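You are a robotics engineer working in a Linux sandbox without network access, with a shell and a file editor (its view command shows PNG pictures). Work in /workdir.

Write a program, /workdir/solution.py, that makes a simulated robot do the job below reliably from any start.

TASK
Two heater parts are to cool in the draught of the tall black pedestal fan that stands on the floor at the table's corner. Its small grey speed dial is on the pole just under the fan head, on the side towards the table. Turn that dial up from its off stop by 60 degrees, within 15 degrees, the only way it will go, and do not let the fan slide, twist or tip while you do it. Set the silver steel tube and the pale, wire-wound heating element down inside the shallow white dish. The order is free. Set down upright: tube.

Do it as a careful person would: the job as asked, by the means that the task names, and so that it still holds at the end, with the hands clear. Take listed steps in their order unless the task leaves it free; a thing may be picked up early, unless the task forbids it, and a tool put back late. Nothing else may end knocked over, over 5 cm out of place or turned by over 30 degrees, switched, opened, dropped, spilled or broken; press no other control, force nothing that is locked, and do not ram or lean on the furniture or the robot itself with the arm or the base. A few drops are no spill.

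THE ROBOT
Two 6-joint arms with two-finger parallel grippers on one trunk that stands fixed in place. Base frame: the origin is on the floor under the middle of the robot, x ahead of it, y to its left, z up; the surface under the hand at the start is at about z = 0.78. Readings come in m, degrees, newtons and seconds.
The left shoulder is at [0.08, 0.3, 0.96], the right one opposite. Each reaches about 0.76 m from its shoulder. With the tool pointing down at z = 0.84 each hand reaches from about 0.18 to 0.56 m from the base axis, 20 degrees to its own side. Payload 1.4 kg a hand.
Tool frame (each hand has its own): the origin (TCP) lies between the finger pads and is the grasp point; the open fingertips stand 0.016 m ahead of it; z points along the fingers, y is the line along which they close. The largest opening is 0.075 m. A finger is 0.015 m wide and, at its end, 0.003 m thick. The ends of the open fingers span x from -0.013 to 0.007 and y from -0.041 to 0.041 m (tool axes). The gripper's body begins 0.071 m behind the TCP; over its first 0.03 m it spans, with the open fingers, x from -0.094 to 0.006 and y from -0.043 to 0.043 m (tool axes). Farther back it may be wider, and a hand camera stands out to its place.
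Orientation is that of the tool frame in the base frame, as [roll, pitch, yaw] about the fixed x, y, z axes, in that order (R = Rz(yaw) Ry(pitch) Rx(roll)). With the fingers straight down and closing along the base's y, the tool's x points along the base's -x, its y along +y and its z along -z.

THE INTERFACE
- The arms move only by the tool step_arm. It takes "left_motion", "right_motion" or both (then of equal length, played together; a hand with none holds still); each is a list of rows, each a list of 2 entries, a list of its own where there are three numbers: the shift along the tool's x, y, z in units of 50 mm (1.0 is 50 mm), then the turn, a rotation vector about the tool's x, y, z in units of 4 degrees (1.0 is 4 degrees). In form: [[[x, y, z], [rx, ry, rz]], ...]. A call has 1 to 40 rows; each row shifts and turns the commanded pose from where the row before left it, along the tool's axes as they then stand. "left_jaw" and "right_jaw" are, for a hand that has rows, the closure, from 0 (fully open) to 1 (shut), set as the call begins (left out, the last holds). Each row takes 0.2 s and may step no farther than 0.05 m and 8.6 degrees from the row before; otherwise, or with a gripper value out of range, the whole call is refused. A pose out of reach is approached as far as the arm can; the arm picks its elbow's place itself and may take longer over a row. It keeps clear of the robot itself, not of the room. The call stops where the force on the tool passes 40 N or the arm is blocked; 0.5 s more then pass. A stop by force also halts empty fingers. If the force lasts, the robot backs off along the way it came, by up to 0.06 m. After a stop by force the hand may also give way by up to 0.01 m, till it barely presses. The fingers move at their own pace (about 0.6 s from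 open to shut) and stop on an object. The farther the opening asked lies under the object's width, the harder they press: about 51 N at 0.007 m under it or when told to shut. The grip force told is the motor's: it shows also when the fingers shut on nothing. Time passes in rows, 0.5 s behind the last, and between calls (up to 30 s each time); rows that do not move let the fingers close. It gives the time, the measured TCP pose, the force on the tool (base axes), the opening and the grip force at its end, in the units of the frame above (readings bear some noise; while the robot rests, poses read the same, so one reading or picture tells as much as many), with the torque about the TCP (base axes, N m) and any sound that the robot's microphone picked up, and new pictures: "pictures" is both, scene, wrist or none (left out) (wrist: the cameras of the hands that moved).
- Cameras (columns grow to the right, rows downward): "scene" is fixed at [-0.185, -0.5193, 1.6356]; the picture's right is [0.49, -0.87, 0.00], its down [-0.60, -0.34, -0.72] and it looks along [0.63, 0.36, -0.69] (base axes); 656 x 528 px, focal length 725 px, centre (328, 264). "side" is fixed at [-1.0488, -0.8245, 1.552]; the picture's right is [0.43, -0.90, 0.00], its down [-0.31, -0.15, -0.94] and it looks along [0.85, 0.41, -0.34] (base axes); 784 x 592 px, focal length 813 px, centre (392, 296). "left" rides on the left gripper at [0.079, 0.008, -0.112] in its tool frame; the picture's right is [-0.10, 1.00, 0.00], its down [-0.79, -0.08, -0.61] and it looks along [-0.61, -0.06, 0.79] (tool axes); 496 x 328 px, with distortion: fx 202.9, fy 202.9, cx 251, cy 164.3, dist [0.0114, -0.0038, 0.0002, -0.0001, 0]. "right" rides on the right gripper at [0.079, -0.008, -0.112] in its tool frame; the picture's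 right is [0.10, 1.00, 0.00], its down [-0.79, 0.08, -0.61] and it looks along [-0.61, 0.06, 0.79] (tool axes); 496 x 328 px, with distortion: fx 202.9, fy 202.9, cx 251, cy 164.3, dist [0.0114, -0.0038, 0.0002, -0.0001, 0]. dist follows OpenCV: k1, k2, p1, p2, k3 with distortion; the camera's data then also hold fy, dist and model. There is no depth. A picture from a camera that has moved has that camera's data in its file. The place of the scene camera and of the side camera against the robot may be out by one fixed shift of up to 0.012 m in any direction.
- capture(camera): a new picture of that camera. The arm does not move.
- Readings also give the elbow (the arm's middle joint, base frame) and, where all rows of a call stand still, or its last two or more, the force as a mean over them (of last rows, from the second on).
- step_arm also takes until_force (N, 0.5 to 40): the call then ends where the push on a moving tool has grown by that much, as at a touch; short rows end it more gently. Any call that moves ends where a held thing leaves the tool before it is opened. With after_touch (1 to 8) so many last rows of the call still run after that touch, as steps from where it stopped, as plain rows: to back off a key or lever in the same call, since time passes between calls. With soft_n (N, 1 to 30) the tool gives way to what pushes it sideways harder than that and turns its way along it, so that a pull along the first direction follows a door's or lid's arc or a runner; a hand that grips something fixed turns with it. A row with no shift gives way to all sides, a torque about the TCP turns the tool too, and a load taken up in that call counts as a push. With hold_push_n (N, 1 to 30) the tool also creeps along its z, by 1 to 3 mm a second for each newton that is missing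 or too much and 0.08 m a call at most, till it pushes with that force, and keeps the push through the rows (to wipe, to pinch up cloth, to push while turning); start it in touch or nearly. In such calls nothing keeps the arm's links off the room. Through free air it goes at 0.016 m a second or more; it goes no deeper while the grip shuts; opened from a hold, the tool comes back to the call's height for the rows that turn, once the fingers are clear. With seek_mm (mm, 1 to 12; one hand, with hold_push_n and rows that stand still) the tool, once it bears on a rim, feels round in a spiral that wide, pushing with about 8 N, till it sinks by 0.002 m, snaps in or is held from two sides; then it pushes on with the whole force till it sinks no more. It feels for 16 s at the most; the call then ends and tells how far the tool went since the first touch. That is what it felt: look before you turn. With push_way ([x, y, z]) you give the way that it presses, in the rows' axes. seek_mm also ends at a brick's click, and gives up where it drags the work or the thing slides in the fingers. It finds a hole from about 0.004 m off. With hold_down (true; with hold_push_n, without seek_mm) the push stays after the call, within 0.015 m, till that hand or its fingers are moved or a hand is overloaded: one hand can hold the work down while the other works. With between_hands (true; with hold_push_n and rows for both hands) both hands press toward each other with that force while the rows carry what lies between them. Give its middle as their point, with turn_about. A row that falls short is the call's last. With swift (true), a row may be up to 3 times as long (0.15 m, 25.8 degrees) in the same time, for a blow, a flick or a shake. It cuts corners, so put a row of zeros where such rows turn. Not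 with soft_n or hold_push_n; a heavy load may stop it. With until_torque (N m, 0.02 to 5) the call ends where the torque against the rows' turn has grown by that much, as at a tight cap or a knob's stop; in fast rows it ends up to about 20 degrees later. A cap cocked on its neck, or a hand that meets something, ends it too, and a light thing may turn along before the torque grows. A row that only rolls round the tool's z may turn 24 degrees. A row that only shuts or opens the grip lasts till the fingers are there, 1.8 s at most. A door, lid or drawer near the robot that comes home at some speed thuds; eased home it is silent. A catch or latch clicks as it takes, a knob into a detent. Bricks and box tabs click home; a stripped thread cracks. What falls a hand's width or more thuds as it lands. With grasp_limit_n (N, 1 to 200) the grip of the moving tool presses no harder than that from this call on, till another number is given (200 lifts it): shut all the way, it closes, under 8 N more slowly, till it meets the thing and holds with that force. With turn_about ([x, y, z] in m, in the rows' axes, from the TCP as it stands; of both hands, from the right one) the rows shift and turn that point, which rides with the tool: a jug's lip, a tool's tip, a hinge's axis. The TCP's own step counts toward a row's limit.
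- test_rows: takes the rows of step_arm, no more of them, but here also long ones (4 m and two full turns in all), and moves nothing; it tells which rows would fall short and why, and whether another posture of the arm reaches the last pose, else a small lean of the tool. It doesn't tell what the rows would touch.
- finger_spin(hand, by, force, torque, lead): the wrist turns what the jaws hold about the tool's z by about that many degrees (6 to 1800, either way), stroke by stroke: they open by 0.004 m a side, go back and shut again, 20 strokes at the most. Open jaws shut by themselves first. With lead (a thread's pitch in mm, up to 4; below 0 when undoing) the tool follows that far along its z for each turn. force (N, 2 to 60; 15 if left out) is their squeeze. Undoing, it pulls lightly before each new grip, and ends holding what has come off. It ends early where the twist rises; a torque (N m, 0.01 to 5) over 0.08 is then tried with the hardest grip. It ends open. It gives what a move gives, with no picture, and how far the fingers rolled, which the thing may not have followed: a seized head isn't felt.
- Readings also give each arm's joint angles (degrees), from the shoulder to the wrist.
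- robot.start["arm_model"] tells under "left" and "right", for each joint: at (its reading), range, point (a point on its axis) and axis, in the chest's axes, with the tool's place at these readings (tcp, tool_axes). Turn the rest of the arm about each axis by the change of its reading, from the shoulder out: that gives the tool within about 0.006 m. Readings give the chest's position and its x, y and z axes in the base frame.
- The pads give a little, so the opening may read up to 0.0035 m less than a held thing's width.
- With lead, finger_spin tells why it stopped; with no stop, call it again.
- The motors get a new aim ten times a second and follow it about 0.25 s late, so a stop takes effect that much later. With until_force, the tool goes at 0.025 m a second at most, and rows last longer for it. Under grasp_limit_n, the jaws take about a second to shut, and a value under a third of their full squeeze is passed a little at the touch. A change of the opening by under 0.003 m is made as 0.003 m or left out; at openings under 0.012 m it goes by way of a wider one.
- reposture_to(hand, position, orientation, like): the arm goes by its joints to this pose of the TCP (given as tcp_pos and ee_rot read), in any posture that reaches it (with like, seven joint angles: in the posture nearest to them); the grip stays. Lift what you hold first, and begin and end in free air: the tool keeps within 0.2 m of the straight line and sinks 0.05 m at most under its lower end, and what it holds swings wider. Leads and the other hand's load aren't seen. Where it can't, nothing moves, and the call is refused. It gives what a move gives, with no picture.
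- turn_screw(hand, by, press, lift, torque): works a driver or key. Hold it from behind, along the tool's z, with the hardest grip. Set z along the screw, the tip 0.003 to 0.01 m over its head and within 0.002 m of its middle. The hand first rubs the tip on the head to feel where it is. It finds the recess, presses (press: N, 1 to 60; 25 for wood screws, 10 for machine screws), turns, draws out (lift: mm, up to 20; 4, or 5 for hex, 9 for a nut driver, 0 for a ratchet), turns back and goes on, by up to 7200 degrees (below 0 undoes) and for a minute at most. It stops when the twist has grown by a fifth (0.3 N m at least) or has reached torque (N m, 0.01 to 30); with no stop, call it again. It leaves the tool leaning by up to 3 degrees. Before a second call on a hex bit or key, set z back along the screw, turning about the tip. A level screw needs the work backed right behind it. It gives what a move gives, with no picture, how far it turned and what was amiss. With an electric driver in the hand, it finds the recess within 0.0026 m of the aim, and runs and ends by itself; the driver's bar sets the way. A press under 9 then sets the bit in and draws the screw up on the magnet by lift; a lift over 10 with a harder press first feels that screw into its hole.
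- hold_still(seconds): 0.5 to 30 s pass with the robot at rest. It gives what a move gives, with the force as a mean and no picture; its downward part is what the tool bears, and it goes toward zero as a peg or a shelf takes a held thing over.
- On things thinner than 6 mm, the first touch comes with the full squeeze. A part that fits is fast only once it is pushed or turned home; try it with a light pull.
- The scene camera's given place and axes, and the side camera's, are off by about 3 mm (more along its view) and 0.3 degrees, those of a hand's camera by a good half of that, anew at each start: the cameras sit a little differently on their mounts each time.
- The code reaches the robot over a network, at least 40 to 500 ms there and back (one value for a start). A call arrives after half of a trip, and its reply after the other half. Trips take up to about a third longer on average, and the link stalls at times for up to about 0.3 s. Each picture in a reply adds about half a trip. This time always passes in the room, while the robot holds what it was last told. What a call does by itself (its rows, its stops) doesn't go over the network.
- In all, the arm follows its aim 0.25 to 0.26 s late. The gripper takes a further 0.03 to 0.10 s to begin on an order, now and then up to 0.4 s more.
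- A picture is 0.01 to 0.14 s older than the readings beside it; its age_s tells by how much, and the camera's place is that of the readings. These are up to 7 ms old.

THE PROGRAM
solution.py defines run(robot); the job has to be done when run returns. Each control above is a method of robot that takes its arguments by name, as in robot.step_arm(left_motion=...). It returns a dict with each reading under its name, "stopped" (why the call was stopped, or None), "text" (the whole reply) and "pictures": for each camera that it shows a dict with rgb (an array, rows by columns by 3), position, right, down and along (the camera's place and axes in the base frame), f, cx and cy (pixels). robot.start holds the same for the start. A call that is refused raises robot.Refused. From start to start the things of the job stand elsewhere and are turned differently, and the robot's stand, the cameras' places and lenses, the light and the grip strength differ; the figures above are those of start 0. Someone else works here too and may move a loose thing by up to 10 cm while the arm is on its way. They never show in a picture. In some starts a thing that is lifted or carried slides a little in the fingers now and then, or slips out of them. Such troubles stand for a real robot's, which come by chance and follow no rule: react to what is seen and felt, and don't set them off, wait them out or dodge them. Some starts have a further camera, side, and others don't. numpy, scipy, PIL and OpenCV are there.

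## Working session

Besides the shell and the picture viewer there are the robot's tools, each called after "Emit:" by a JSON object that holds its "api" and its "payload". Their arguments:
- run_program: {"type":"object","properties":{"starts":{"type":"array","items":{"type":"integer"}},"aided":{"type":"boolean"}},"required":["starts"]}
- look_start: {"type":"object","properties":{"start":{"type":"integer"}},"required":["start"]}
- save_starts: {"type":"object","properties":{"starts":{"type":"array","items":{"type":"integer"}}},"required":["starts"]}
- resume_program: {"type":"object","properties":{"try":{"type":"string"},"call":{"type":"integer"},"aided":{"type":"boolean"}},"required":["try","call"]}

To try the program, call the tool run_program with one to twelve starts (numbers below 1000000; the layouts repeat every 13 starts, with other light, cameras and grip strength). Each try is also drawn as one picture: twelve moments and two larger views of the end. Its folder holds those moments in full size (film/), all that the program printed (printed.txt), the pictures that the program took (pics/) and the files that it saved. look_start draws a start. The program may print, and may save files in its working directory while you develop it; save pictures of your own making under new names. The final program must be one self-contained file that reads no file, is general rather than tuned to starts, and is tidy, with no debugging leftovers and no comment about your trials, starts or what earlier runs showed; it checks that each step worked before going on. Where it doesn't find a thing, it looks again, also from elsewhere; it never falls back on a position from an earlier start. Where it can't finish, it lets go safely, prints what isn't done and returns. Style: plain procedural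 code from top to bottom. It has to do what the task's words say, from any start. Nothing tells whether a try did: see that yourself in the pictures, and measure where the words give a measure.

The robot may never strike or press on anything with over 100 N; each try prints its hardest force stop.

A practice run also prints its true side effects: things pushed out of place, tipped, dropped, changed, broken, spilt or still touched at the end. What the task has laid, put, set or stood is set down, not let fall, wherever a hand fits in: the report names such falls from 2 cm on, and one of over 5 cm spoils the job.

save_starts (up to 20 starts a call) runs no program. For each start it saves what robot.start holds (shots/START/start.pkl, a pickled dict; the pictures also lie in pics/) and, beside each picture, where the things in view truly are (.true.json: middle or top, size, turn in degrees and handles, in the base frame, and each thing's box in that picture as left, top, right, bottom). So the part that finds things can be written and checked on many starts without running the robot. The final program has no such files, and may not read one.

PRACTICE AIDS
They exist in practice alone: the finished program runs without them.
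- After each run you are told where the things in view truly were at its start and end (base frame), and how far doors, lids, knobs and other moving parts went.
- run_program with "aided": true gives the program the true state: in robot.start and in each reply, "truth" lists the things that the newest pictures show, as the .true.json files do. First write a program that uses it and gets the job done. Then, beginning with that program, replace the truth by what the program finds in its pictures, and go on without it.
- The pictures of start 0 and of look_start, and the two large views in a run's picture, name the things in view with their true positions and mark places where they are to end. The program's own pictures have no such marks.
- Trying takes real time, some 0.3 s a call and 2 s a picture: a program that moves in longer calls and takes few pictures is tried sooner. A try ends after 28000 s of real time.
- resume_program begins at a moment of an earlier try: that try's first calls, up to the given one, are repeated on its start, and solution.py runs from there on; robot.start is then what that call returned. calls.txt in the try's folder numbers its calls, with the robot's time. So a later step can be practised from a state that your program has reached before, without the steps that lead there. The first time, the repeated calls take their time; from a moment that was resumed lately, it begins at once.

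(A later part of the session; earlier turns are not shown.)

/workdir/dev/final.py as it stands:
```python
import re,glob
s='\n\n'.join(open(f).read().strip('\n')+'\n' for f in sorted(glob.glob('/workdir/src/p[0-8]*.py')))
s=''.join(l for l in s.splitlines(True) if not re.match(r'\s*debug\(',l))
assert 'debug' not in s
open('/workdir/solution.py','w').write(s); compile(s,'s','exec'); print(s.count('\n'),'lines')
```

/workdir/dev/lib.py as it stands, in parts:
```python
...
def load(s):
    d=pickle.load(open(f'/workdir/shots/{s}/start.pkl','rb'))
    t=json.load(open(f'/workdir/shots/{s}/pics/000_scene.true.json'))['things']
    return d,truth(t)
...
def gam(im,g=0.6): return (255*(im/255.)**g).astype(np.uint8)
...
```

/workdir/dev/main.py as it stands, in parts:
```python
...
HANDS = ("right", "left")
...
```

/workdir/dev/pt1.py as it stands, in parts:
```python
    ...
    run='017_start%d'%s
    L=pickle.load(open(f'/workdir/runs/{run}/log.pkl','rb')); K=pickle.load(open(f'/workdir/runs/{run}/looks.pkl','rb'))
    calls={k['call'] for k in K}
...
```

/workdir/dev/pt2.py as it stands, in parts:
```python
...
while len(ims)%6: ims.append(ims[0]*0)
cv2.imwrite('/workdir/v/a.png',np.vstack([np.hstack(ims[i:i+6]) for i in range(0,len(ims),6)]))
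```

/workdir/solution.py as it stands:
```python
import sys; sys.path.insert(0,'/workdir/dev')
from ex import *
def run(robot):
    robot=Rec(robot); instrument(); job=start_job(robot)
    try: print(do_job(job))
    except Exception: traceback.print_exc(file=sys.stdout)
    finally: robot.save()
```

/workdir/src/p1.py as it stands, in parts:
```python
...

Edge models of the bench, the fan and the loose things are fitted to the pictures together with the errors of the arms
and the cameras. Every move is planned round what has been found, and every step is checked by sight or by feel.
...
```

View /workdir/runs/021_start40/film.png

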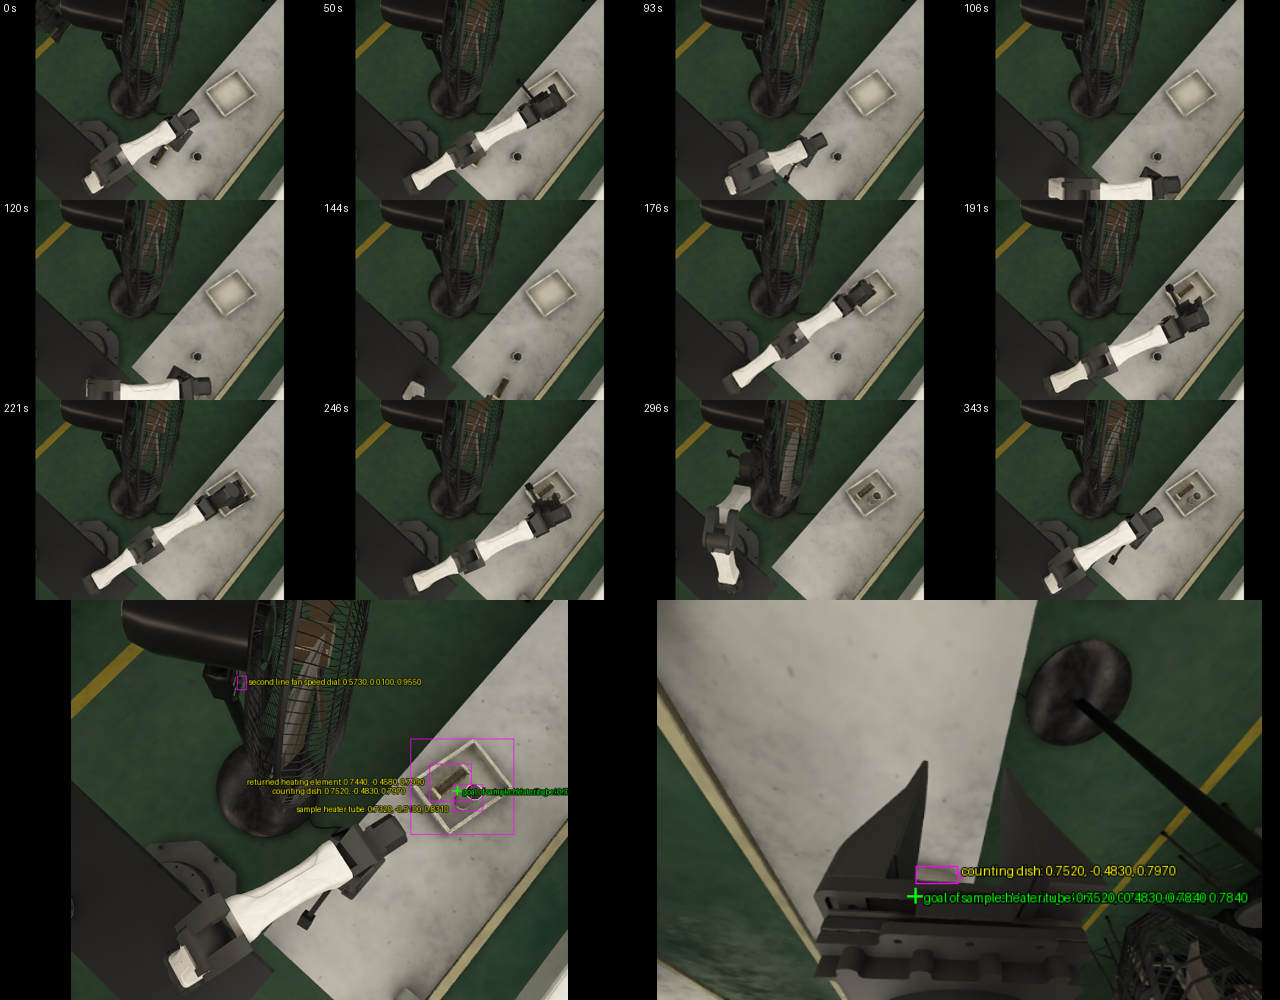

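```bash
cd /workdir; grep -v "^find\|^tally\|^fan" runs/021_start40/debug.txt | sed -n 4,48p | cut -c1-190; echo; grep -v "^find\|^tally\|^fan" runs/021_start34/debug.txt | grep -B12 -m1 "^open" | cut -c1-170
```

```text
plan [('element', 'dish'), ('tube', 'dish')] 4.74 1.34 [[0.73, -0.7, -0.17, 0.27, -0.46, -0.97, 0.1], [0.89, 0.34, 0.28, 0.47, 0.61, 0.62, -0.15]]
plan [('tube', 'dish'), ('element', 'dish')] 5.26 1.35 [[0.99, 0.66, 0.79, -0.15, 0.6, 0.18, 0.35], [0.73, -0.81, 0.47, 0.28, -0.52, -0.95, 0.26]]
plan [('element', 'bench'), ('element', 'dish'), ('tube', 'dish')] 1.68 0.78 [[-0.02, -0.57, 0.2, -0.97, -0.44, 0.05, -0.07], [0.71, -0.81, -0.19, 0.32, -0.43, -0.99, -0.27], [0.88, 0.44, 0.
plan [('element', 'bench'), ('tube', 'dish'), ('element', 'dish')] 2.83 0.8 [[-0.07, 0.79, 0.35, -0.96, 0.89, 0.48, 0.12], [0.99, 0.64, 0.78, -0.05, -0.56, 0.3, 0.25], [0.72, 1.0, -0.57, 0.2
plan [('tube', 'bench'), ('element', 'dish'), ('tube', 'dish')] 4.98 1.35 [[0.59, -0.19, 0.79, -0.3, 0.07, 0.76, 0.36], [0.74, -0.8, 0.13, 0.18, 0.46, 0.97, 0.36], [0.8, 0.43, -0.84, 0.65, -
plan [('tube', 'bench'), ('tube', 'dish'), ('element', 'dish')] 5.5 1.37 [[0.35, 0.2, 0.26, 0.0, 0.51, -0.34, -0.12], [0.93, 0.27, 0.1, 0.1, 0.64, 0.87, 0.02], [0.74, -1.0, 0.03, 0.25, -0.48
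LOOK 3 call 7 t 87.1 seen ['be', 'fa', 'el', 'tu'] 
take 0.035 True t 87.1 None F [3.0, 0.0, -0.2] w 0.0561 0.1  off [-1.2  3.1 70.3] 0.8
LOOK 4 call 9 t 90.6 seen ['fa', 'el', 'tu'] 
take 0 True t 90.6 None F [0.9, 0.8, 1.8] w 0.0561 0.1  off [ 1.1 -0.7 36.6] 0.7
shut t 96.4 None F [-0.2, 0.0, 1.7] w 0.0306 22.0  off [-0.1 -0.3  0. ] 0.2
lifted t 99.5 None F [0.0, 0.3, -1.2] w 0.0301 22.8  off [-0.8  1.1 68.4] 0.7
LOOK 5 call 13 t 100.2 seen ['be', 'fa', 'di', 'tu'] 
spot 0.6850008248723245 [[-0.02, -0.11, 0.2, -0.97, -0.44, 0.06, -0.03], [0.71, -0.83, -0.27, 0.31, -0.43, -0.98, -0.26], [0.88, 0.38, 0.25, 0.72, 0.61, 0.72, 0.2]]
put 0 t 100.2 None F [-0.2, 1.4, -1.4] w 0.0301 22.5  off [ 29.1 160.5  67.9] 4.0
ferry [0.    0.    0.012] 0.1 0.026
LOOK 6 call 15 t 106.5 seen ['be', 'fa', 'di', 'tu'] 
put 1 t 106.5 None F [-2.3, 4.0, -0.2] w 0.0301 22.1  off [ 1.3  1.7 71.1] 0.4
down 45 t 109.7 None F [0.4, -2.1, 7.1] w 0.0301 22.4  off [-1.6 -2.3 55.9] 0.7
down 45 t 111.1 None F [-3.8, 1.6, 10.4] w 0.0301 21.0  off [-3.9 -2.  52.4] 0.8
LOOK 7 call 19 t 112.6 seen ['be', 'fa', 'di', 'tu'] 
open t 115.6 None F [-2.1, 1.1, -0.1] w 0.0482 0.0 
LOOK 8 call 24 t 124.9 seen ['be', 'fa', 'di', 'el', 'tu'] 
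plan [('element', 'dish'), ('tube', 'dish')] 1.24 0.61 [[0.72, -0.78, 0.04, 0.27, -0.43, -0.97, 0.06], [0.87, 0.32, 0.83, 0.37, 0.64, 0.11, 0.24]]
plan [('tube', 'dish'), ('element', 'dish')] 1.87 0.7 [[0.97, 0.64, 0.27, -0.01, -0.67, 0.79, 0.3], [0.71, -1.0, -0.26, 0.24, 0.52, 0.96, -0.11]]
LOOK 9 call 27 t 144.9 seen ['be', 'fa', 'el', 'tu'] 
take 0.035 True t 144.9 None F [-0.3, 3.3, 0.2] w 0.0561 0.0  off [-26.3  -7.4  62. ] 1.1
LOOK 10 call 29 t 148.5 seen ['be', 'fa', 'el', 'tu'] 
take 0 True t 148.5 None F [-1.2, -0.4, 1.6] w 0.0561 0.1  off [-16.5  -2.2  31.8] 0.5
shut t 154.7 None F [-0.5, -1.9, 1.3] w 0.0304 22.0  off [ 0.7  1.1 -1.7] 0.5
lifted t 157.2 None F [0.2, 0.9, -3.0] w 0.0304 22.0  off [ 0.3  2.1 69. ] 0.6
LOOK 11 call 33 t 158.0 seen ['be', 'fa', 'di', 'tu'] 
spot 0.6240347084996737 [[1.0, -0.03, -0.15, 0.27, -0.43, -0.97, 0.12], [0.91, 0.33, 0.83, 0.2, 0.61, 0.18, 0.09]]
put 0 t 158.0 None F [0.4, 0.9, -1.6] w 0.0304 21.5  off [-459.9 -129.6   67.1] 21.3
ferry [-0.09   0.06   0.012] 0.14 0.029
LOOK 12 call 35 t 167.0 seen ['be', 'fa', 'di', 'tu'] 
put 1 t 167.0 None F [-9.1, 2.1, -1.4] w 0.0304 22.2  off [-2.3 -4.6 73.3] 0.7
down 45 t 172.1 None F [2.3, -1.0, 0.8] w 0.0304 21.7  off [-0.2  0.4 42.7] 0.4
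down 34 t 173.5 None F [-1.3, -0.2, 1.6] w 0.0304 21.7  off [-0.5  0.3 34.6] 0.3
down 26 t 174.8 None F [-6.3, 1.2, 0.0] w 0.0304 21.9  off [-0.2 -0.3 24.1] 0.4
down 15 t 176.2 None F [0.3, -0.5, 1.7] w 0.0304 21.6  off [ 0.7  0.  16.7] 0.1
down 8 t 177.6 None F [2.7, -1.2, 1.8] w 0.0304 21.8  off [ 3.7 -1.5 13.2] 1.6
down 4 t 179.0 None F [-7.2, 2.9, 2.0] w 0.0304 21.8  off [ 4.1 -0.1 13.4] 1.2
LOOK 13 call 43 t 180.5 seen ['be', 'fa', 'di', 'tu'] 
open t 183.2 None F [-7.4, 1.1, 0.5] w 0.0484 0.1 

LOOK 5 call 13 t 80.5 seen ['be', 'fa', 'di', 'tu'] 
spot 0.44444296627722885 [[0.2, -0.18, 0.45, -0.3, -0.03, -0.24, -0.18], [0.62, 0.03, 0.15, 0.66, 0.52, -0.15, 0.1]]
put 0 t 80.5 None F [-0.1, 0.5, -2.5] w 0.03 22.1  off [-237.8  160.9   64.9] 48.9
ferry [ 0.    -0.03   0.012] 0.11 0.04
LOOK 6 call 15 t 87.7 seen ['be', 'fa', 'di'] 
put 1 t 87.7 None F [-6.6, 2.5, -1.7] w 0.03 22.4  off [-0.7  1.3 71.3] 0.3
down 45 t 90.8 None F [-0.8, 0.8, 0.8] w 0.03 22.4  off [ 1.9 -0.3 45.2] 0.4
down 36 t 92.2 None F [-0.6, 0.5, -1.6] w 0.03 22.6  off [-2.4 -0.3 32.3] 0.6
down 23 t 93.6 None F [-14.4, 3.4, -0.6] w 0.03 22.4  off [ 0.8 -0.8 24.1] 0.3
down 15 t 95.2 None F [-7.1, 2.3, 3.8] w 0.03 22.3  off [ 2.5 -0.5 22. ] 0.7
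down 13 t 96.5 None F [1.3, 0.2, 5.5] w 0.03 21.9  off [ 2.7 -0.2 21.8] 0.9
LOOK 7 call 22 t 98.1 seen ['be', 'fa', 'di'] 
open t 100.9 None F [-3.8, 0.4, 0.7] w 0.0478 0.0 
```

```bash
cd /workdir/dev; cat > pv.py <<'E'
from tv import *
# pv.py run:call ... -> wrist pictures
ims=[]
for a in sys.argv[1:]:
    run,c=a.split(':'); L=pickle.load(open(f'/workdir/runs/{run}/log.pkl','rb'))
    for k in c.split(','):
        r=L[int(k)][2]; h=[n for n in r['pictures'] if n in HANDS][-1]
        im=np.ascontiguousarray(gam(r['pictures'][h]['rgb'][:,:,::-1],.7)); cv2.putText(im,run[4:]+' '+k,(3,14),0,.5,(0,255,255),1); ims.append(im)
while len(ims)%3: ims.append(ims[0]*0)
cv2.imwrite('/workdir/v/a.png',np.vstack([np.hstack(ims[i:i+3]) for i in range(0,len(ims),3)]))
E
python pv.py 021_start40:13,15,19 021_start34:13,15,22 021_start40:33,35,43
```

```text
(no output)
```

View /workdir/v/a.png

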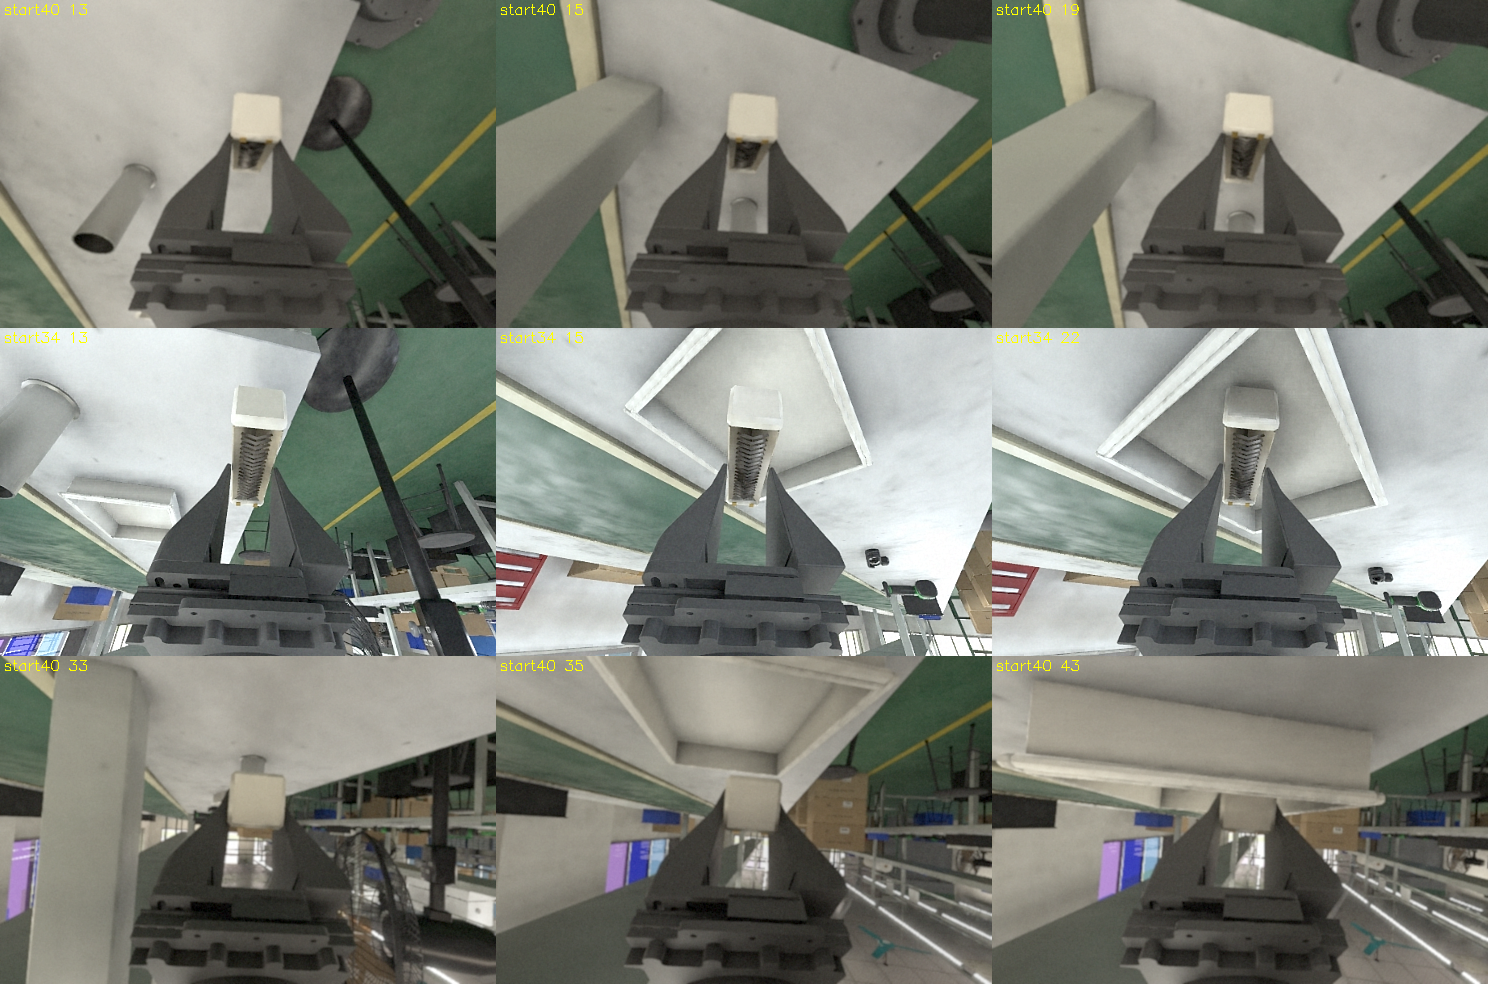

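```bash
cd /workdir/dev; python final.py; cp ../solution.py ../final_022.py; grep -n "open(\|import \|print(" ../solution.py
```

```text
1652 lines
6:import numpy as np
7:import cv2
8:from scipy.sparse import csr_matrix
9:from scipy.sparse.csgraph import dijkstra
10:from scipy.spatial import cKDTree
11:from scipy.spatial.transform import Rotation
1652:    print("Not done: " + "; ".join(amiss) if amiss else "Done: both parts are in the dish and the dial is turned up.")
```

Emit:
{"api": "run_program", "payload": {"starts": [45,46,47,48,49,50,51,52,53,54,55,56]}}

```text
start 45: the program ran to its end; ended at 326 s after 102 calls; force stops 0; side effects: none; picture: runs/022_start45/film.png
truly, at the start (base frame, m): second line fan speed dial middle [0.624, -0.469, 0.955], turned to 0.0 degrees (shut 0.0, open 180.0); returned heating element middle [0.189, -0.627, 0.795], turned 18.0 degrees; counting dish top [0.339, -0.817, 0.784], turned -134.0 degrees; sample heater tube middle [0.134, -0.554, 0.827], turned -130.0 degrees; counting dish middle [0.339, -0.817, 0.797], turned -134.0 degrees
truly, at the end (base frame, m): second line fan speed dial middle [0.624, -0.469, 0.955], turned to 60.2 degrees (shut 0.0, open 180.0); returned heating element middle [0.362, -0.8, 0.799], turned 136.0 degrees; counting dish top [0.339, -0.817, 0.784], turned -134.0 degrees; sample heater tube middle [0.299, -0.835, 0.831], turned 158.0 degrees; counting dish middle [0.339, -0.817, 0.797], turned -134.0 degrees
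truly, parts that move: second line fan speed dial turns from 0 (shut) to 180 (open) degrees: 0 at the start, 0 to 62.5 on the way, 60.2 at the end; second line fan rotor turns from 0 (shut) to 360 (open) degrees: -0 at the start, -0 to 169511 on the way, 169511 at the end; second line fan head turns from -12 (shut) to 16 (open) degrees: 0.1 at the start, 0.1 to 0.7 on the way, 0.7 at the end
Done: both parts are in the dish and the dial is turned up.

start 46: the program ran to its end; ended at 1014 s after 263 calls; force stops 0; side effects: tube sample tipped; tube sample was dropped, not set down; sample heater tube was let fall 10 cm into its place; picture: runs/022_start46/film.png
truly, at the start (base frame, m): second line fan speed dial middle [0.723, 0.16, 0.955], turned to 0.0 degrees (shut 0.0, open 180.0); returned heating element middle [0.564, -0.289, 0.795], turned 65.0 degrees; counting dish top [0.752, -0.4, 0.784], turned 34.0 degrees; sample heater tube middle [0.477, -0.392, 0.827], turned -32.0 degrees; counting dish middle [0.752, -0.4, 0.797], turned 34.0 degrees
truly, at the end (base frame, m): second line fan speed dial middle [0.723, 0.16, 0.955], turned to 60.0 degrees (shut 0.0, open 180.0); returned heating element middle [0.766, -0.4, 0.799], turned 2.0 degrees; counting dish top [0.752, -0.399, 0.784], turned 34.0 degrees; sample heater tube middle [0.661, -0.552, 0.804], turned 173.0 degrees; counting dish middle [0.752, -0.399, 0.797], turned 34.0 degrees
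truly, parts that move: second line fan speed dial turns from 0 (shut) to 180 (open) degrees: 0 at the start, 0 to 62 on the way, 60 at the end; second line fan head turns from -12 (shut) to 16 (open) degrees: 0.1 at the start, 0.1 to 4.4 on the way, 4.4 at the end; second line fan rotor turns from 0 (shut) to 360 (open) degrees: -0 at the start, -0 to 1.433e+06 on the way, 1.433e+06 at the end
Not done: the tube is not set down in the dish

start 47: the program ran to its end; ended at 273 s after 87 calls; force stops 0; side effects: none; picture: runs/022_start47/film.png
truly, at the start (base frame, m): second line fan speed dial middle [0.673, 0.16, 0.955], turned to 0.0 degrees (shut 0.0, open 180.0); returned heating element middle [0.357, -0.251, 0.795], turned -175.0 degrees; counting dish top [0.61, -0.414, 0.784], turned 179.0 degrees; sample heater tube middle [0.386, -0.435, 0.827], turned -140.0 degrees; counting dish middle [0.61, -0.414, 0.797], turned 179.0 degrees
truly, at the end (base frame, m): second line fan speed dial middle [0.673, 0.16, 0.955], turned to 60.1 degrees (shut 0.0, open 180.0); returned heating element middle [0.588, -0.415, 0.799], turned 130.0 degrees; counting dish top [0.61, -0.414, 0.784], turned 179.0 degrees; sample heater tube middle [0.662, -0.391, 0.831], turned -41.0 degrees; counting dish middle [0.61, -0.414, 0.797], turned 179.0 degrees
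truly, parts that move: second line fan speed dial turns from 0 (shut) to 180 (open) degrees: 0 at the start, 0 to 61.6 on the way, 60.1 at the end; second line fan head turns from -12 (shut) to 16 (open) degrees: 0.1 at the start, 0.1 to 0.6 on the way, 0.6 at the end; second line fan rotor turns from 0 (shut) to 360 (open) degrees: -0 at the start, -0 to 119516 on the way, 119516 at the end
Done: both parts are in the dish and the dial is turned up.

start 48: the program ran to its end; ended at 289 s after 92 calls; force stops 0; side effects: none; picture: runs/022_start48/film.png
truly, at the start (base frame, m): second line fan speed dial middle [0.623, 0.06, 0.955], turned to 0.0 degrees (shut 0.0, open 180.0); returned heating element middle [0.436, -0.337, 0.795], turned 13.0 degrees; counting dish top [0.619, -0.423, 0.784], turned -120.0 degrees; sample heater tube middle [0.472, -0.46, 0.827], turned 127.0 degrees; counting dish middle [0.619, -0.423, 0.797], turned -120.0 degrees
truly, at the end (base frame, m): second line fan speed dial middle [0.623, 0.06, 0.955], turned to 60.2 degrees (shut 0.0, open 180.0); returned heating element middle [0.637, -0.4, 0.799], turned -29.0 degrees; counting dish top [0.619, -0.423, 0.784], turned -120.0 degrees; sample heater tube middle [0.623, -0.468, 0.831], turned 49.0 degrees; counting dish middle [0.619, -0.423, 0.797], turned -120.0 degrees; second line fan rotor middle [0.701, -0.074, 1.167], turned to 193724.5 degrees (shut 0.0, open 360.0); second line fan head middle [0.691, -0.058, 1.167], turned to 0.8 degrees (shut -12.0, open 16.0)
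truly, parts that move: second line fan speed dial turns from 0 (shut) to 180 (open) degrees: 0 at the start, 0 to 61.2 on the way, 60.2 at the end; second line fan rotor turns from 0 (shut) to 360 (open) degrees: -0 at the start, -0 to 193724 on the way, 193724 at the end; second line fan head turns from -12 (shut) to 16 (open) degrees: 0.1 at the start, 0.1 to 0.8 on the way, 0.8 at the end
Done: both parts are in the dish and the dial is turned up.

start 49: the program ran to its end; ended at 352 s after 102 calls; force stops 0; side effects: none; picture: runs/022_start49/film.png
truly, at the start (base frame, m): second line fan speed dial middle [0.623, 0.16, 0.955], turned to 0.0 degrees (shut 0.0, open 180.0); returned heating element middle [0.348, -0.253, 0.795], turned 82.0 degrees; counting dish top [0.553, -0.425, 0.784], turned 8.0 degrees; sample heater tube middle [0.517, -0.268, 0.827], turned -56.0 degrees; counting dish middle [0.553, -0.425, 0.797], turned 8.0 degrees
truly, at the end (base frame, m): second line fan speed dial middle [0.623, 0.16, 0.955], turned to 60.0 degrees (shut 0.0, open 180.0); returned heating element middle [0.573, -0.423, 0.799], turned 144.0 degrees; counting dish top [0.553, -0.425, 0.784], turned 8.0 degrees; sample heater tube middle [0.511, -0.458, 0.831], turned -103.0 degrees; counting dish middle [0.553, -0.425, 0.797], turned 8.0 degrees
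truly, parts that move: second line fan speed dial turns from 0 (shut) to 180 (open) degrees: 0 at the start, 0 to 60.2 on the way, 60 at the end; second line fan rotor turns from 0 (shut) to 360 (open) degrees: -0 at the start, -0 to 97570.7 on the way, 97570.7 at the end; second line fan head turns from -12 (shut) to 16 (open) degrees: 0.1 at the start, 0.1 to 0.5 on the way, 0.5 at the end
Done: both parts are in the dish and the dial is turned up.

start 50: the program ran to its end; ended at 256 s after 85 calls; force stops 0; side effects: none; picture: runs/022_start50/film.png
truly, at the start (base frame, m): second line fan speed dial middle [0.623, 0.06, 0.955], turned to 0.0 degrees (shut 0.0, open 180.0); returned heating element middle [0.436, -0.466, 0.795], turned 31.0 degrees; counting dish top [0.655, -0.44, 0.784], turned 7.0 degrees; sample heater tube middle [0.315, -0.493, 0.827], turned 134.0 degrees; counting dish middle [0.655, -0.44, 0.797], turned 7.0 degrees
truly, at the end (base frame, m): second line fan speed dial middle [0.623, 0.06, 0.955], turned to 60.3 degrees (shut 0.0, open 180.0); returned heating element middle [0.64, -0.441, 0.799], turned -39.0 degrees; counting dish top [0.655, -0.44, 0.784], turned 7.0 degrees; sample heater tube middle [0.706, -0.407, 0.831], turned -123.0 degrees; counting dish middle [0.655, -0.44, 0.797], turned 7.0 degrees; second line fan rotor middle [0.7, -0.074, 1.168], turned to 149958.2 degrees (shut 0.0, open 360.0); second line fan head middle [0.691, -0.058, 1.168], turned to 0.7 degrees (shut -12.0, open 16.0)
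truly, parts that move: second line fan speed dial turns from 0 (shut) to 180 (open) degrees: 0 at the start, 0 to 60.8 on the way, 60.3 at the end; second line fan rotor turns from 0 (shut) to 360 (open) degrees: -0 at the start, -0 to 149958 on the way, 149958 at the end; second line fan head turns from -12 (shut) to 16 (open) degrees: 0.1 at the start, 0.1 to 0.7 on the way, 0.7 at the end
Done: both parts are in the dish and the dial is turned up.

start 51: the program ran to its end; ended at 262 s after 88 calls; force stops 0; side effects: none; picture: runs/022_start51/film.png
truly, at the start (base frame, m): second line fan speed dial middle [0.773, 0.31, 0.955], turned to 0.0 degrees (shut 0.0, open 180.0); returned heating element middle [0.562, -0.087, 0.795], turned -167.0 degrees; counting dish top [0.76, -0.25, 0.784], turned -99.0 degrees; sample heater tube middle [0.531, -0.153, 0.827], turned -27.0 degrees; counting dish middle [0.76, -0.25, 0.797], turned -99.0 degrees
truly, at the end (base frame, m): second line fan speed dial middle [0.773, 0.31, 0.955], turned to 60.1 degrees (shut 0.0, open 180.0); returned heating element middle [0.758, -0.286, 0.799], turned 171.0 degrees; counting dish top [0.76, -0.25, 0.784], turned -99.0 degrees; sample heater tube middle [0.763, -0.203, 0.831], turned -53.0 degrees; counting dish middle [0.76, -0.25, 0.797], turned -99.0 degrees
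truly, parts that move: second line fan speed dial turns from 0 (shut) to 180 (open) degrees: 0 at the start, 0 to 62.2 on the way, 60.1 at the end; second line fan head turns from -12 (shut) to 16 (open) degrees: 0.1 at the start, 0.1 to 0.6 on the way, 0.6 at the end; second line fan rotor turns from 0 (shut) to 360 (open) degrees: -0 at the start, -0 to 121950 on the way, 121950 at the end
Done: both parts are in the dish and the dial is turned up.

start 52: the program ran to its end; ended at 261 s after 87 calls; force stops 0; side effects: none; picture: runs/022_start52/film.png
truly, at the start (base frame, m): second line fan speed dial middle [0.623, 0.11, 0.955], turned to 0.0 degrees (shut 0.0, open 180.0); returned heating element middle [0.329, -0.287, 0.795], turned 2.0 degrees; counting dish top [0.539, -0.433, 0.784], turned 97.0 degrees; sample heater tube middle [0.292, -0.361, 0.827], turned 96.0 degrees; counting dish middle [0.539, -0.433, 0.797], turned 97.0 degrees
truly, at the end (base frame, m): second line fan speed dial middle [0.623, 0.11, 0.955], turned to 60.0 degrees (shut 0.0, open 180.0); returned heating element middle [0.518, -0.425, 0.799], turned 86.0 degrees; counting dish top [0.539, -0.433, 0.784], turned 97.0 degrees; sample heater tube middle [0.575, -0.48, 0.831], turned 156.0 degrees; counting dish middle [0.539, -0.433, 0.797], turned 97.0 degrees
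truly, parts that move: second line fan speed dial turns from 0 (shut) to 180 (open) degrees: 0 at the start, 0 to 62 on the way, 60 at the end; second line fan head turns from -12 (shut) to 16 (open) degrees: 0.1 at the start, 0.1 to 0.5 on the way, 0.5 at the end; second line fan rotor turns from 0 (shut) to 360 (open) degrees: -0 at the start, -0 to 110977 on the way, 110977 at the end
Done: both parts are in the dish and the dial is turned up.

start 53: the program ran to its end; ended at 356 s after 112 calls; force stops 0; side effects: none; picture: runs/022_start53/film.png
truly, at the start (base frame, m): second line fan speed dial middle [0.573, 0.01, 0.955], turned to 0.0 degrees (shut 0.0, open 180.0); returned heating element middle [0.319, -0.424, 0.795], turned 7.0 degrees; counting dish top [0.752, -0.483, 0.784], turned 166.0 degrees; sample heater tube middle [0.421, -0.545, 0.827], turned -158.0 degrees; counting dish middle [0.752, -0.483, 0.797], turned 166.0 degrees
truly, at the end (base frame, m): second line fan speed dial middle [0.573, 0.01, 0.955], turned to 60.0 degrees (shut 0.0, open 180.0); returned heating element middle [0.742, -0.459, 0.799], turned 167.0 degrees; counting dish top [0.752, -0.483, 0.784], turned 166.0 degrees; sample heater tube middle [0.727, -0.508, 0.831], turned -102.0 degrees; counting dish middle [0.752, -0.483, 0.797], turned 166.0 degrees
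truly, parts that move: second line fan speed dial turns from 0 (shut) to 180 (open) degrees: 0 at the start, 0 to 62.9 on the way, 60 at the end; second line fan rotor turns from 0 (shut) to 360 (open) degrees: -0 at the start, -0 to 155981 on the way, 155981 at the end; second line fan head turns from -12 (shut) to 16 (open) degrees: 0.1 at the start, 0.1 to 0.7 on the way, 0.7 at the end
Done: both parts are in the dish and the dial is turned up.

start 54: the program ran to its end; ended at 324 s after 93 calls; force stops 0; side effects: none; picture: runs/022_start54/film.png
truly, at the start (base frame, m): second line fan speed dial middle [0.573, 0.11, 0.955], turned to 0.0 degrees (shut 0.0, open 180.0); returned heating element middle [0.354, -0.353, 0.795], turned 135.0 degrees; counting dish top [0.599, -0.406, 0.784], turned -97.0 degrees; sample heater tube middle [0.459, -0.402, 0.827], turned -125.0 degrees; counting dish middle [0.599, -0.406, 0.797], turned -97.0 degrees
truly, at the end (base frame, m): second line fan speed dial middle [0.573, 0.11, 0.955], turned to 60.0 degrees (shut 0.0, open 180.0); returned heating element middle [0.606, -0.386, 0.799], turned 130.0 degrees; counting dish top [0.599, -0.406, 0.784], turned -97.0 degrees; sample heater tube middle [0.572, -0.447, 0.831], turned -52.0 degrees; counting dish middle [0.599, -0.406, 0.797], turned -97.0 degrees; second line fan rotor middle [0.651, -0.024, 1.167], turned to 208615.7 degrees (shut 0.0, open 360.0); second line fan head middle [0.641, -0.008, 1.167], turned to 0.8 degrees (shut -12.0, open 16.0)
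truly, parts that move: second line fan speed dial turns from 0 (shut) to 180 (open) degrees: 0 at the start, 0 to 62.3 on the way, 60 at the end; second line fan rotor turns from 0 (shut) to 360 (open) degrees: -0 at the start, -0 to 208616 on the way, 208616 at the end; second line fan head turns from -12 (shut) to 16 (open) degrees: 0.1 at the start, 0.1 to 0.8 on the way, 0.8 at the end
Done: both parts are in the dish and the dial is turned up.

start 55: the program ran to its end; ended at 293 s after 86 calls; force stops 0; side effects: none; picture: runs/022_start55/film.png
truly, at the start (base frame, m): second line fan speed dial middle [0.623, 0.16, 0.955], turned to 0.0 degrees (shut 0.0, open 180.0); returned heating element middle [0.313, -0.29, 0.795], turned -155.0 degrees; counting dish top [0.57, -0.314, 0.784], turned 52.0 degrees; sample heater tube middle [0.41, -0.373, 0.827], turned -169.0 degrees; counting dish middle [0.57, -0.314, 0.797], turned 52.0 degrees
truly, at the end (base frame, m): second line fan speed dial middle [0.623, 0.16, 0.955], turned to 60.0 degrees (shut 0.0, open 180.0); returned heating element middle [0.55, -0.312, 0.799], turned 68.0 degrees; counting dish top [0.57, -0.314, 0.784], turned 52.0 degrees; sample heater tube middle [0.624, -0.294, 0.831], turned -143.0 degrees; counting dish middle [0.57, -0.314, 0.797], turned 52.0 degrees
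truly, parts that move: second line fan speed dial turns from 0 (shut) to 180 (open) degrees: 0 at the start, 0 to 63.1 on the way, 60 at the end; second line fan rotor turns from 0 (shut) to 360 (open) degrees: -0 at the start, -0 to 120753 on the way, 120753 at the end; second line fan head turns from -12 (shut) to 16 (open) degrees: 0.1 at the start, 0.1 to 0.6 on the way, 0.6 at the end
Done: both parts are in the dish and the dial is turned up.

start 56: the program ran to its end; ended at 277 s after 89 calls; force stops 0; side effects: none; picture: runs/022_start56/film.png
truly, at the start (base frame, m): second line fan speed dial middle [0.623, 0.06, 0.955], turned to 0.0 degrees (shut 0.0, open 180.0); returned heating element middle [0.613, -0.339, 0.795], turned -10.0 degrees; counting dish top [0.672, -0.492, 0.784], turned -92.0 degrees; sample heater tube middle [0.441, -0.475, 0.827], turned 76.0 degrees; counting dish middle [0.672, -0.492, 0.797], turned -92.0 degrees
truly, at the end (base frame, m): second line fan speed dial middle [0.623, 0.06, 0.955], turned to 60.1 degrees (shut 0.0, open 180.0); returned heating element middle [0.675, -0.522, 0.799], turned -1.0 degrees; counting dish top [0.672, -0.492, 0.784], turned -92.0 degrees; sample heater tube middle [0.661, -0.457, 0.831], turned 172.0 degrees; counting dish middle [0.672, -0.492, 0.797], turned -92.0 degrees; second line fan rotor middle [0.7, -0.074, 1.168], turned to 154042.0 degrees (shut 0.0, open 360.0); second line fan head middle [0.691, -0.058, 1.168], turned to 0.7 degrees (shut -12.0, open 16.0)
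truly, parts that move: second line fan speed dial turns from 0 (shut) to 180 (open) degrees: 0 at the start, 0 to 61.7 on the way, 60.1 at the end; second line fan rotor turns from 0 (shut) to 360 (open) degrees: -0 at the start, -0 to 154042 on the way, 154042 at the end; second line fan head turns from -12 (shut) to 16 (open) degrees: 0.1 at the start, 0.1 to 0.7 on the way, 0.7 at the end
Done: both parts are in the dish and the dial is turned up.
```

```bash
cd /workdir; cat runs/022_start46/calls.txt | cut -c1-150 | sed -n 1,75p; ls runs/022_start46/pics | wc -l
```

```text
1 14.1 s step_arm
2 15.0 s step_arm
3 50.0 s step_arm
4 50.9 s step_arm
5 61.9 s step_arm
6 66.0 s step_arm
7 66.8 s step_arm
8 70.8 s step_arm
9 72.2 s step_arm
10 73.0 s step_arm
11 77.3 s step_arm
12 78.6 s step_arm
13 81.9 s step_arm
14 84.6 s step_arm
15 85.5 s step_arm
16 92.5 s step_arm
17 93.4 s step_arm
18 96.6 s step_arm
19 99.5 s step_arm
20 100.4 s step_arm
21 112.3 s step_arm
22 113.2 s step_arm
23 117.6 s step_arm
24 118.5 s step_arm
25 122.1 s step_arm
26 123.0 s step_arm
27 131.3 s step_arm
28 132.2 s step_arm
29 163.9 s step_arm
30 168.2 s step_arm
31 169.1 s step_arm
32 172.0 s step_arm
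33 173.2 s step_arm
34 174.1 s step_arm
35 176.4 s step_arm
36 178.4 s step_arm
37 184.2 s step_arm
38 185.2 s step_arm
39 195.9 s step_arm
40 196.8 s step_arm
41 201.3 s step_arm
42 202.2 s step_arm
43 203.8 s step_arm
44 206.4 s step_arm
45 207.3 s step_arm
46 215.8 s step_arm
47 216.7 s step_arm
48 248.1 s step_arm
49 252.1 s step_arm
50 253.0 s step_arm
51 255.5 s step_arm
52 256.8 s step_arm
53 257.8 s step_arm
54 263.7 s step_arm
55 267.2 s step_arm
56 269.9 s step_arm
57 270.8 s step_arm
58 275.6 s step_arm
59 276.5 s step_arm
60 279.4 s step_arm
61 280.9 s step_arm
62 282.4 s step_arm
63 283.9 s step_arm
64 285.4 s step_arm
65 286.3 s step_arm
66 287.2 s step_arm
67 291.8 s step_arm
68 294.6 s step_arm
69 299.6 s step_arm
70 300.6 s step_arm
71 305.4 s step_arm
72 310.0 s step_arm
73 310.9 s step_arm
74 313.6 s step_arm
75 315.0 s step_arm
258
```

View /workdir/runs/022_start46/film.png

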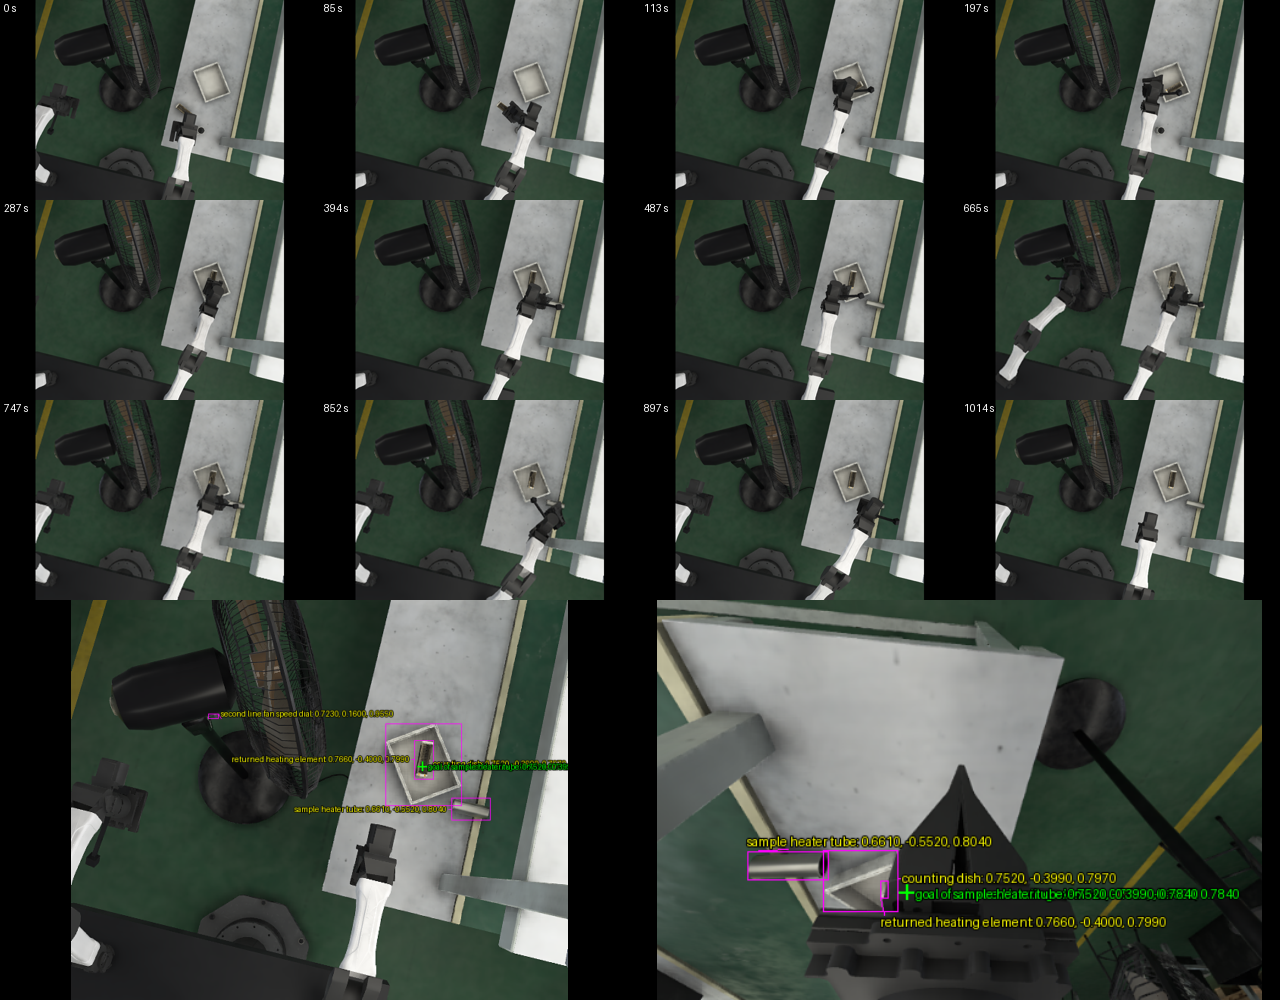

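```bash
cd /workdir/runs/022_start46; ls pics | grep -v json | tr '\n' ' ' | cut -c1-2200; echo; sed -n 76,110p calls.txt | awk '{printf "%s:%s ", $1,$2}'; echo; cat pics/070_right.json 2>/dev/null | head -30
```

```text
000_left.png 000_right.png 000_scene.png 000_side.png 003_left.png 006_right.png 006_scene.png 010_right.png 014_right.png 021_right.png 021_scene.png 024_right.png 024_scene.png 028_right.png 028_scene.png 031_right.png 031_scene.png 033_right.png 036_right.png 039_right.png 043_right.png 052_right.png 052_scene.png 055_right.png 055_scene.png 057_right.png 060_right.png 063_right.png 067_right.png 070_right.png 075_right.png 075_scene.png 077_right.png 077_scene.png 084_right.png 084_scene.png 088_right.png 088_scene.png 091_right.png 094_right.png 099_right.png 099_scene.png 101_right.png 101_scene.png 104_right.png 104_scene.png 106_right.png 106_scene.png 108_right.png 111_right.png 115_right.png 117_right.png 120_right.png 120_scene.png 122_right.png 122_scene.png 124_right.png 127_right.png 129_right.png 132_right.png 135_right.png 135_scene.png 137_right.png 137_scene.png 139_right.png 141_right.png 143_right.png 146_right.png 146_scene.png 148_right.png 148_scene.png 150_right.png 152_right.png 154_right.png 158_right.png 158_scene.png 160_right.png 160_scene.png 162_right.png 164_right.png 167_right.png 171_right.png 173_right.png 176_right.png 179_right.png 181_right.png 185_left.png 187_left.png 189_left.png 191_left.png 209_left.png 215_right.png 215_scene.png 217_right.png 220_right.png 223_right.png 225_right.png 229_right.png 231_right.png 234_right.png 236_right.png 240_right.png 240_scene.png 242_right.png 242_scene.png 244_right.png 246_right.png 248_right.png 250_right.png 254_right.png 254_scene.png 256_right.png 256_scene.png 258_right.png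 260_right.png 262_right.png 265_right.png 265_scene.png 267_right.png 267_scene.png 269_right.png 271_right.png 273_right.png 276_right.png 279_right.png 283_right.png 286_right.png 288_right.png 291_right.png 

76:315.9 77:318.7 78:322.2 79:324.8 80:325.6 81:330.7 82:331.6 83:334.3 84:339.3 85:340.2 86:348.0 87:348.9 88:352.7 89:353.6 90:358.9 91:364.0 92:364.9 93:366.5 94:375.0 95:375.9 96:377.5 97:378.4 98:390.9 99:392.6 100:393.6 101:401.7 102:402.6 103:406.0 104:406.9 105:408.5 106:410.4 107:411.3 108:413.4 109:414.3 110:426.3 
{"position": [0.5973, -0.2889, 0.842], "right": [0.7272, 0.6845, -0.0509], "down": [0.0171, 0.056, 0.9983], "along": [0.6862, -0.7268, 0.029], "f": 202.9, "cx": 251.0, "cy": 164.3, "fy": 202.9, "dist": [0.0114, -0.0038, 0.0002, -0.0001, 0], "model": "radial", "age_s": 0.025}
```

```bash
cd /workdir/dev; cat > pp.py <<'E'
from tv import *
run=sys.argv[1]; ims=[]
for n in sys.argv[2:]:
    im=cv2.imread(f'/workdir/runs/{run}/pics/{n}.png')
    if 'scene' in n: im=cv2.resize(im[140:370,300:648],(496,328))
    im=np.ascontiguousarray(gam(im,.8)); cv2.putText(im,n,(3,14),0,.5,(0,255,255),1); ims.append(im)
while len(ims)%3: ims.append(ims[0]*0)
cv2.imwrite('/workdir/v/a.png',np.vstack([np.hstack(ims[i:i+3]) for i in range(0,len(ims),3)]))
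E
python pp.py 022_start46 067_right 070_right 075_right 077_right 084_right 084_scene 088_right 088_scene 091_right 094_right 099_right 099_scene
```

```text
(no output)
```

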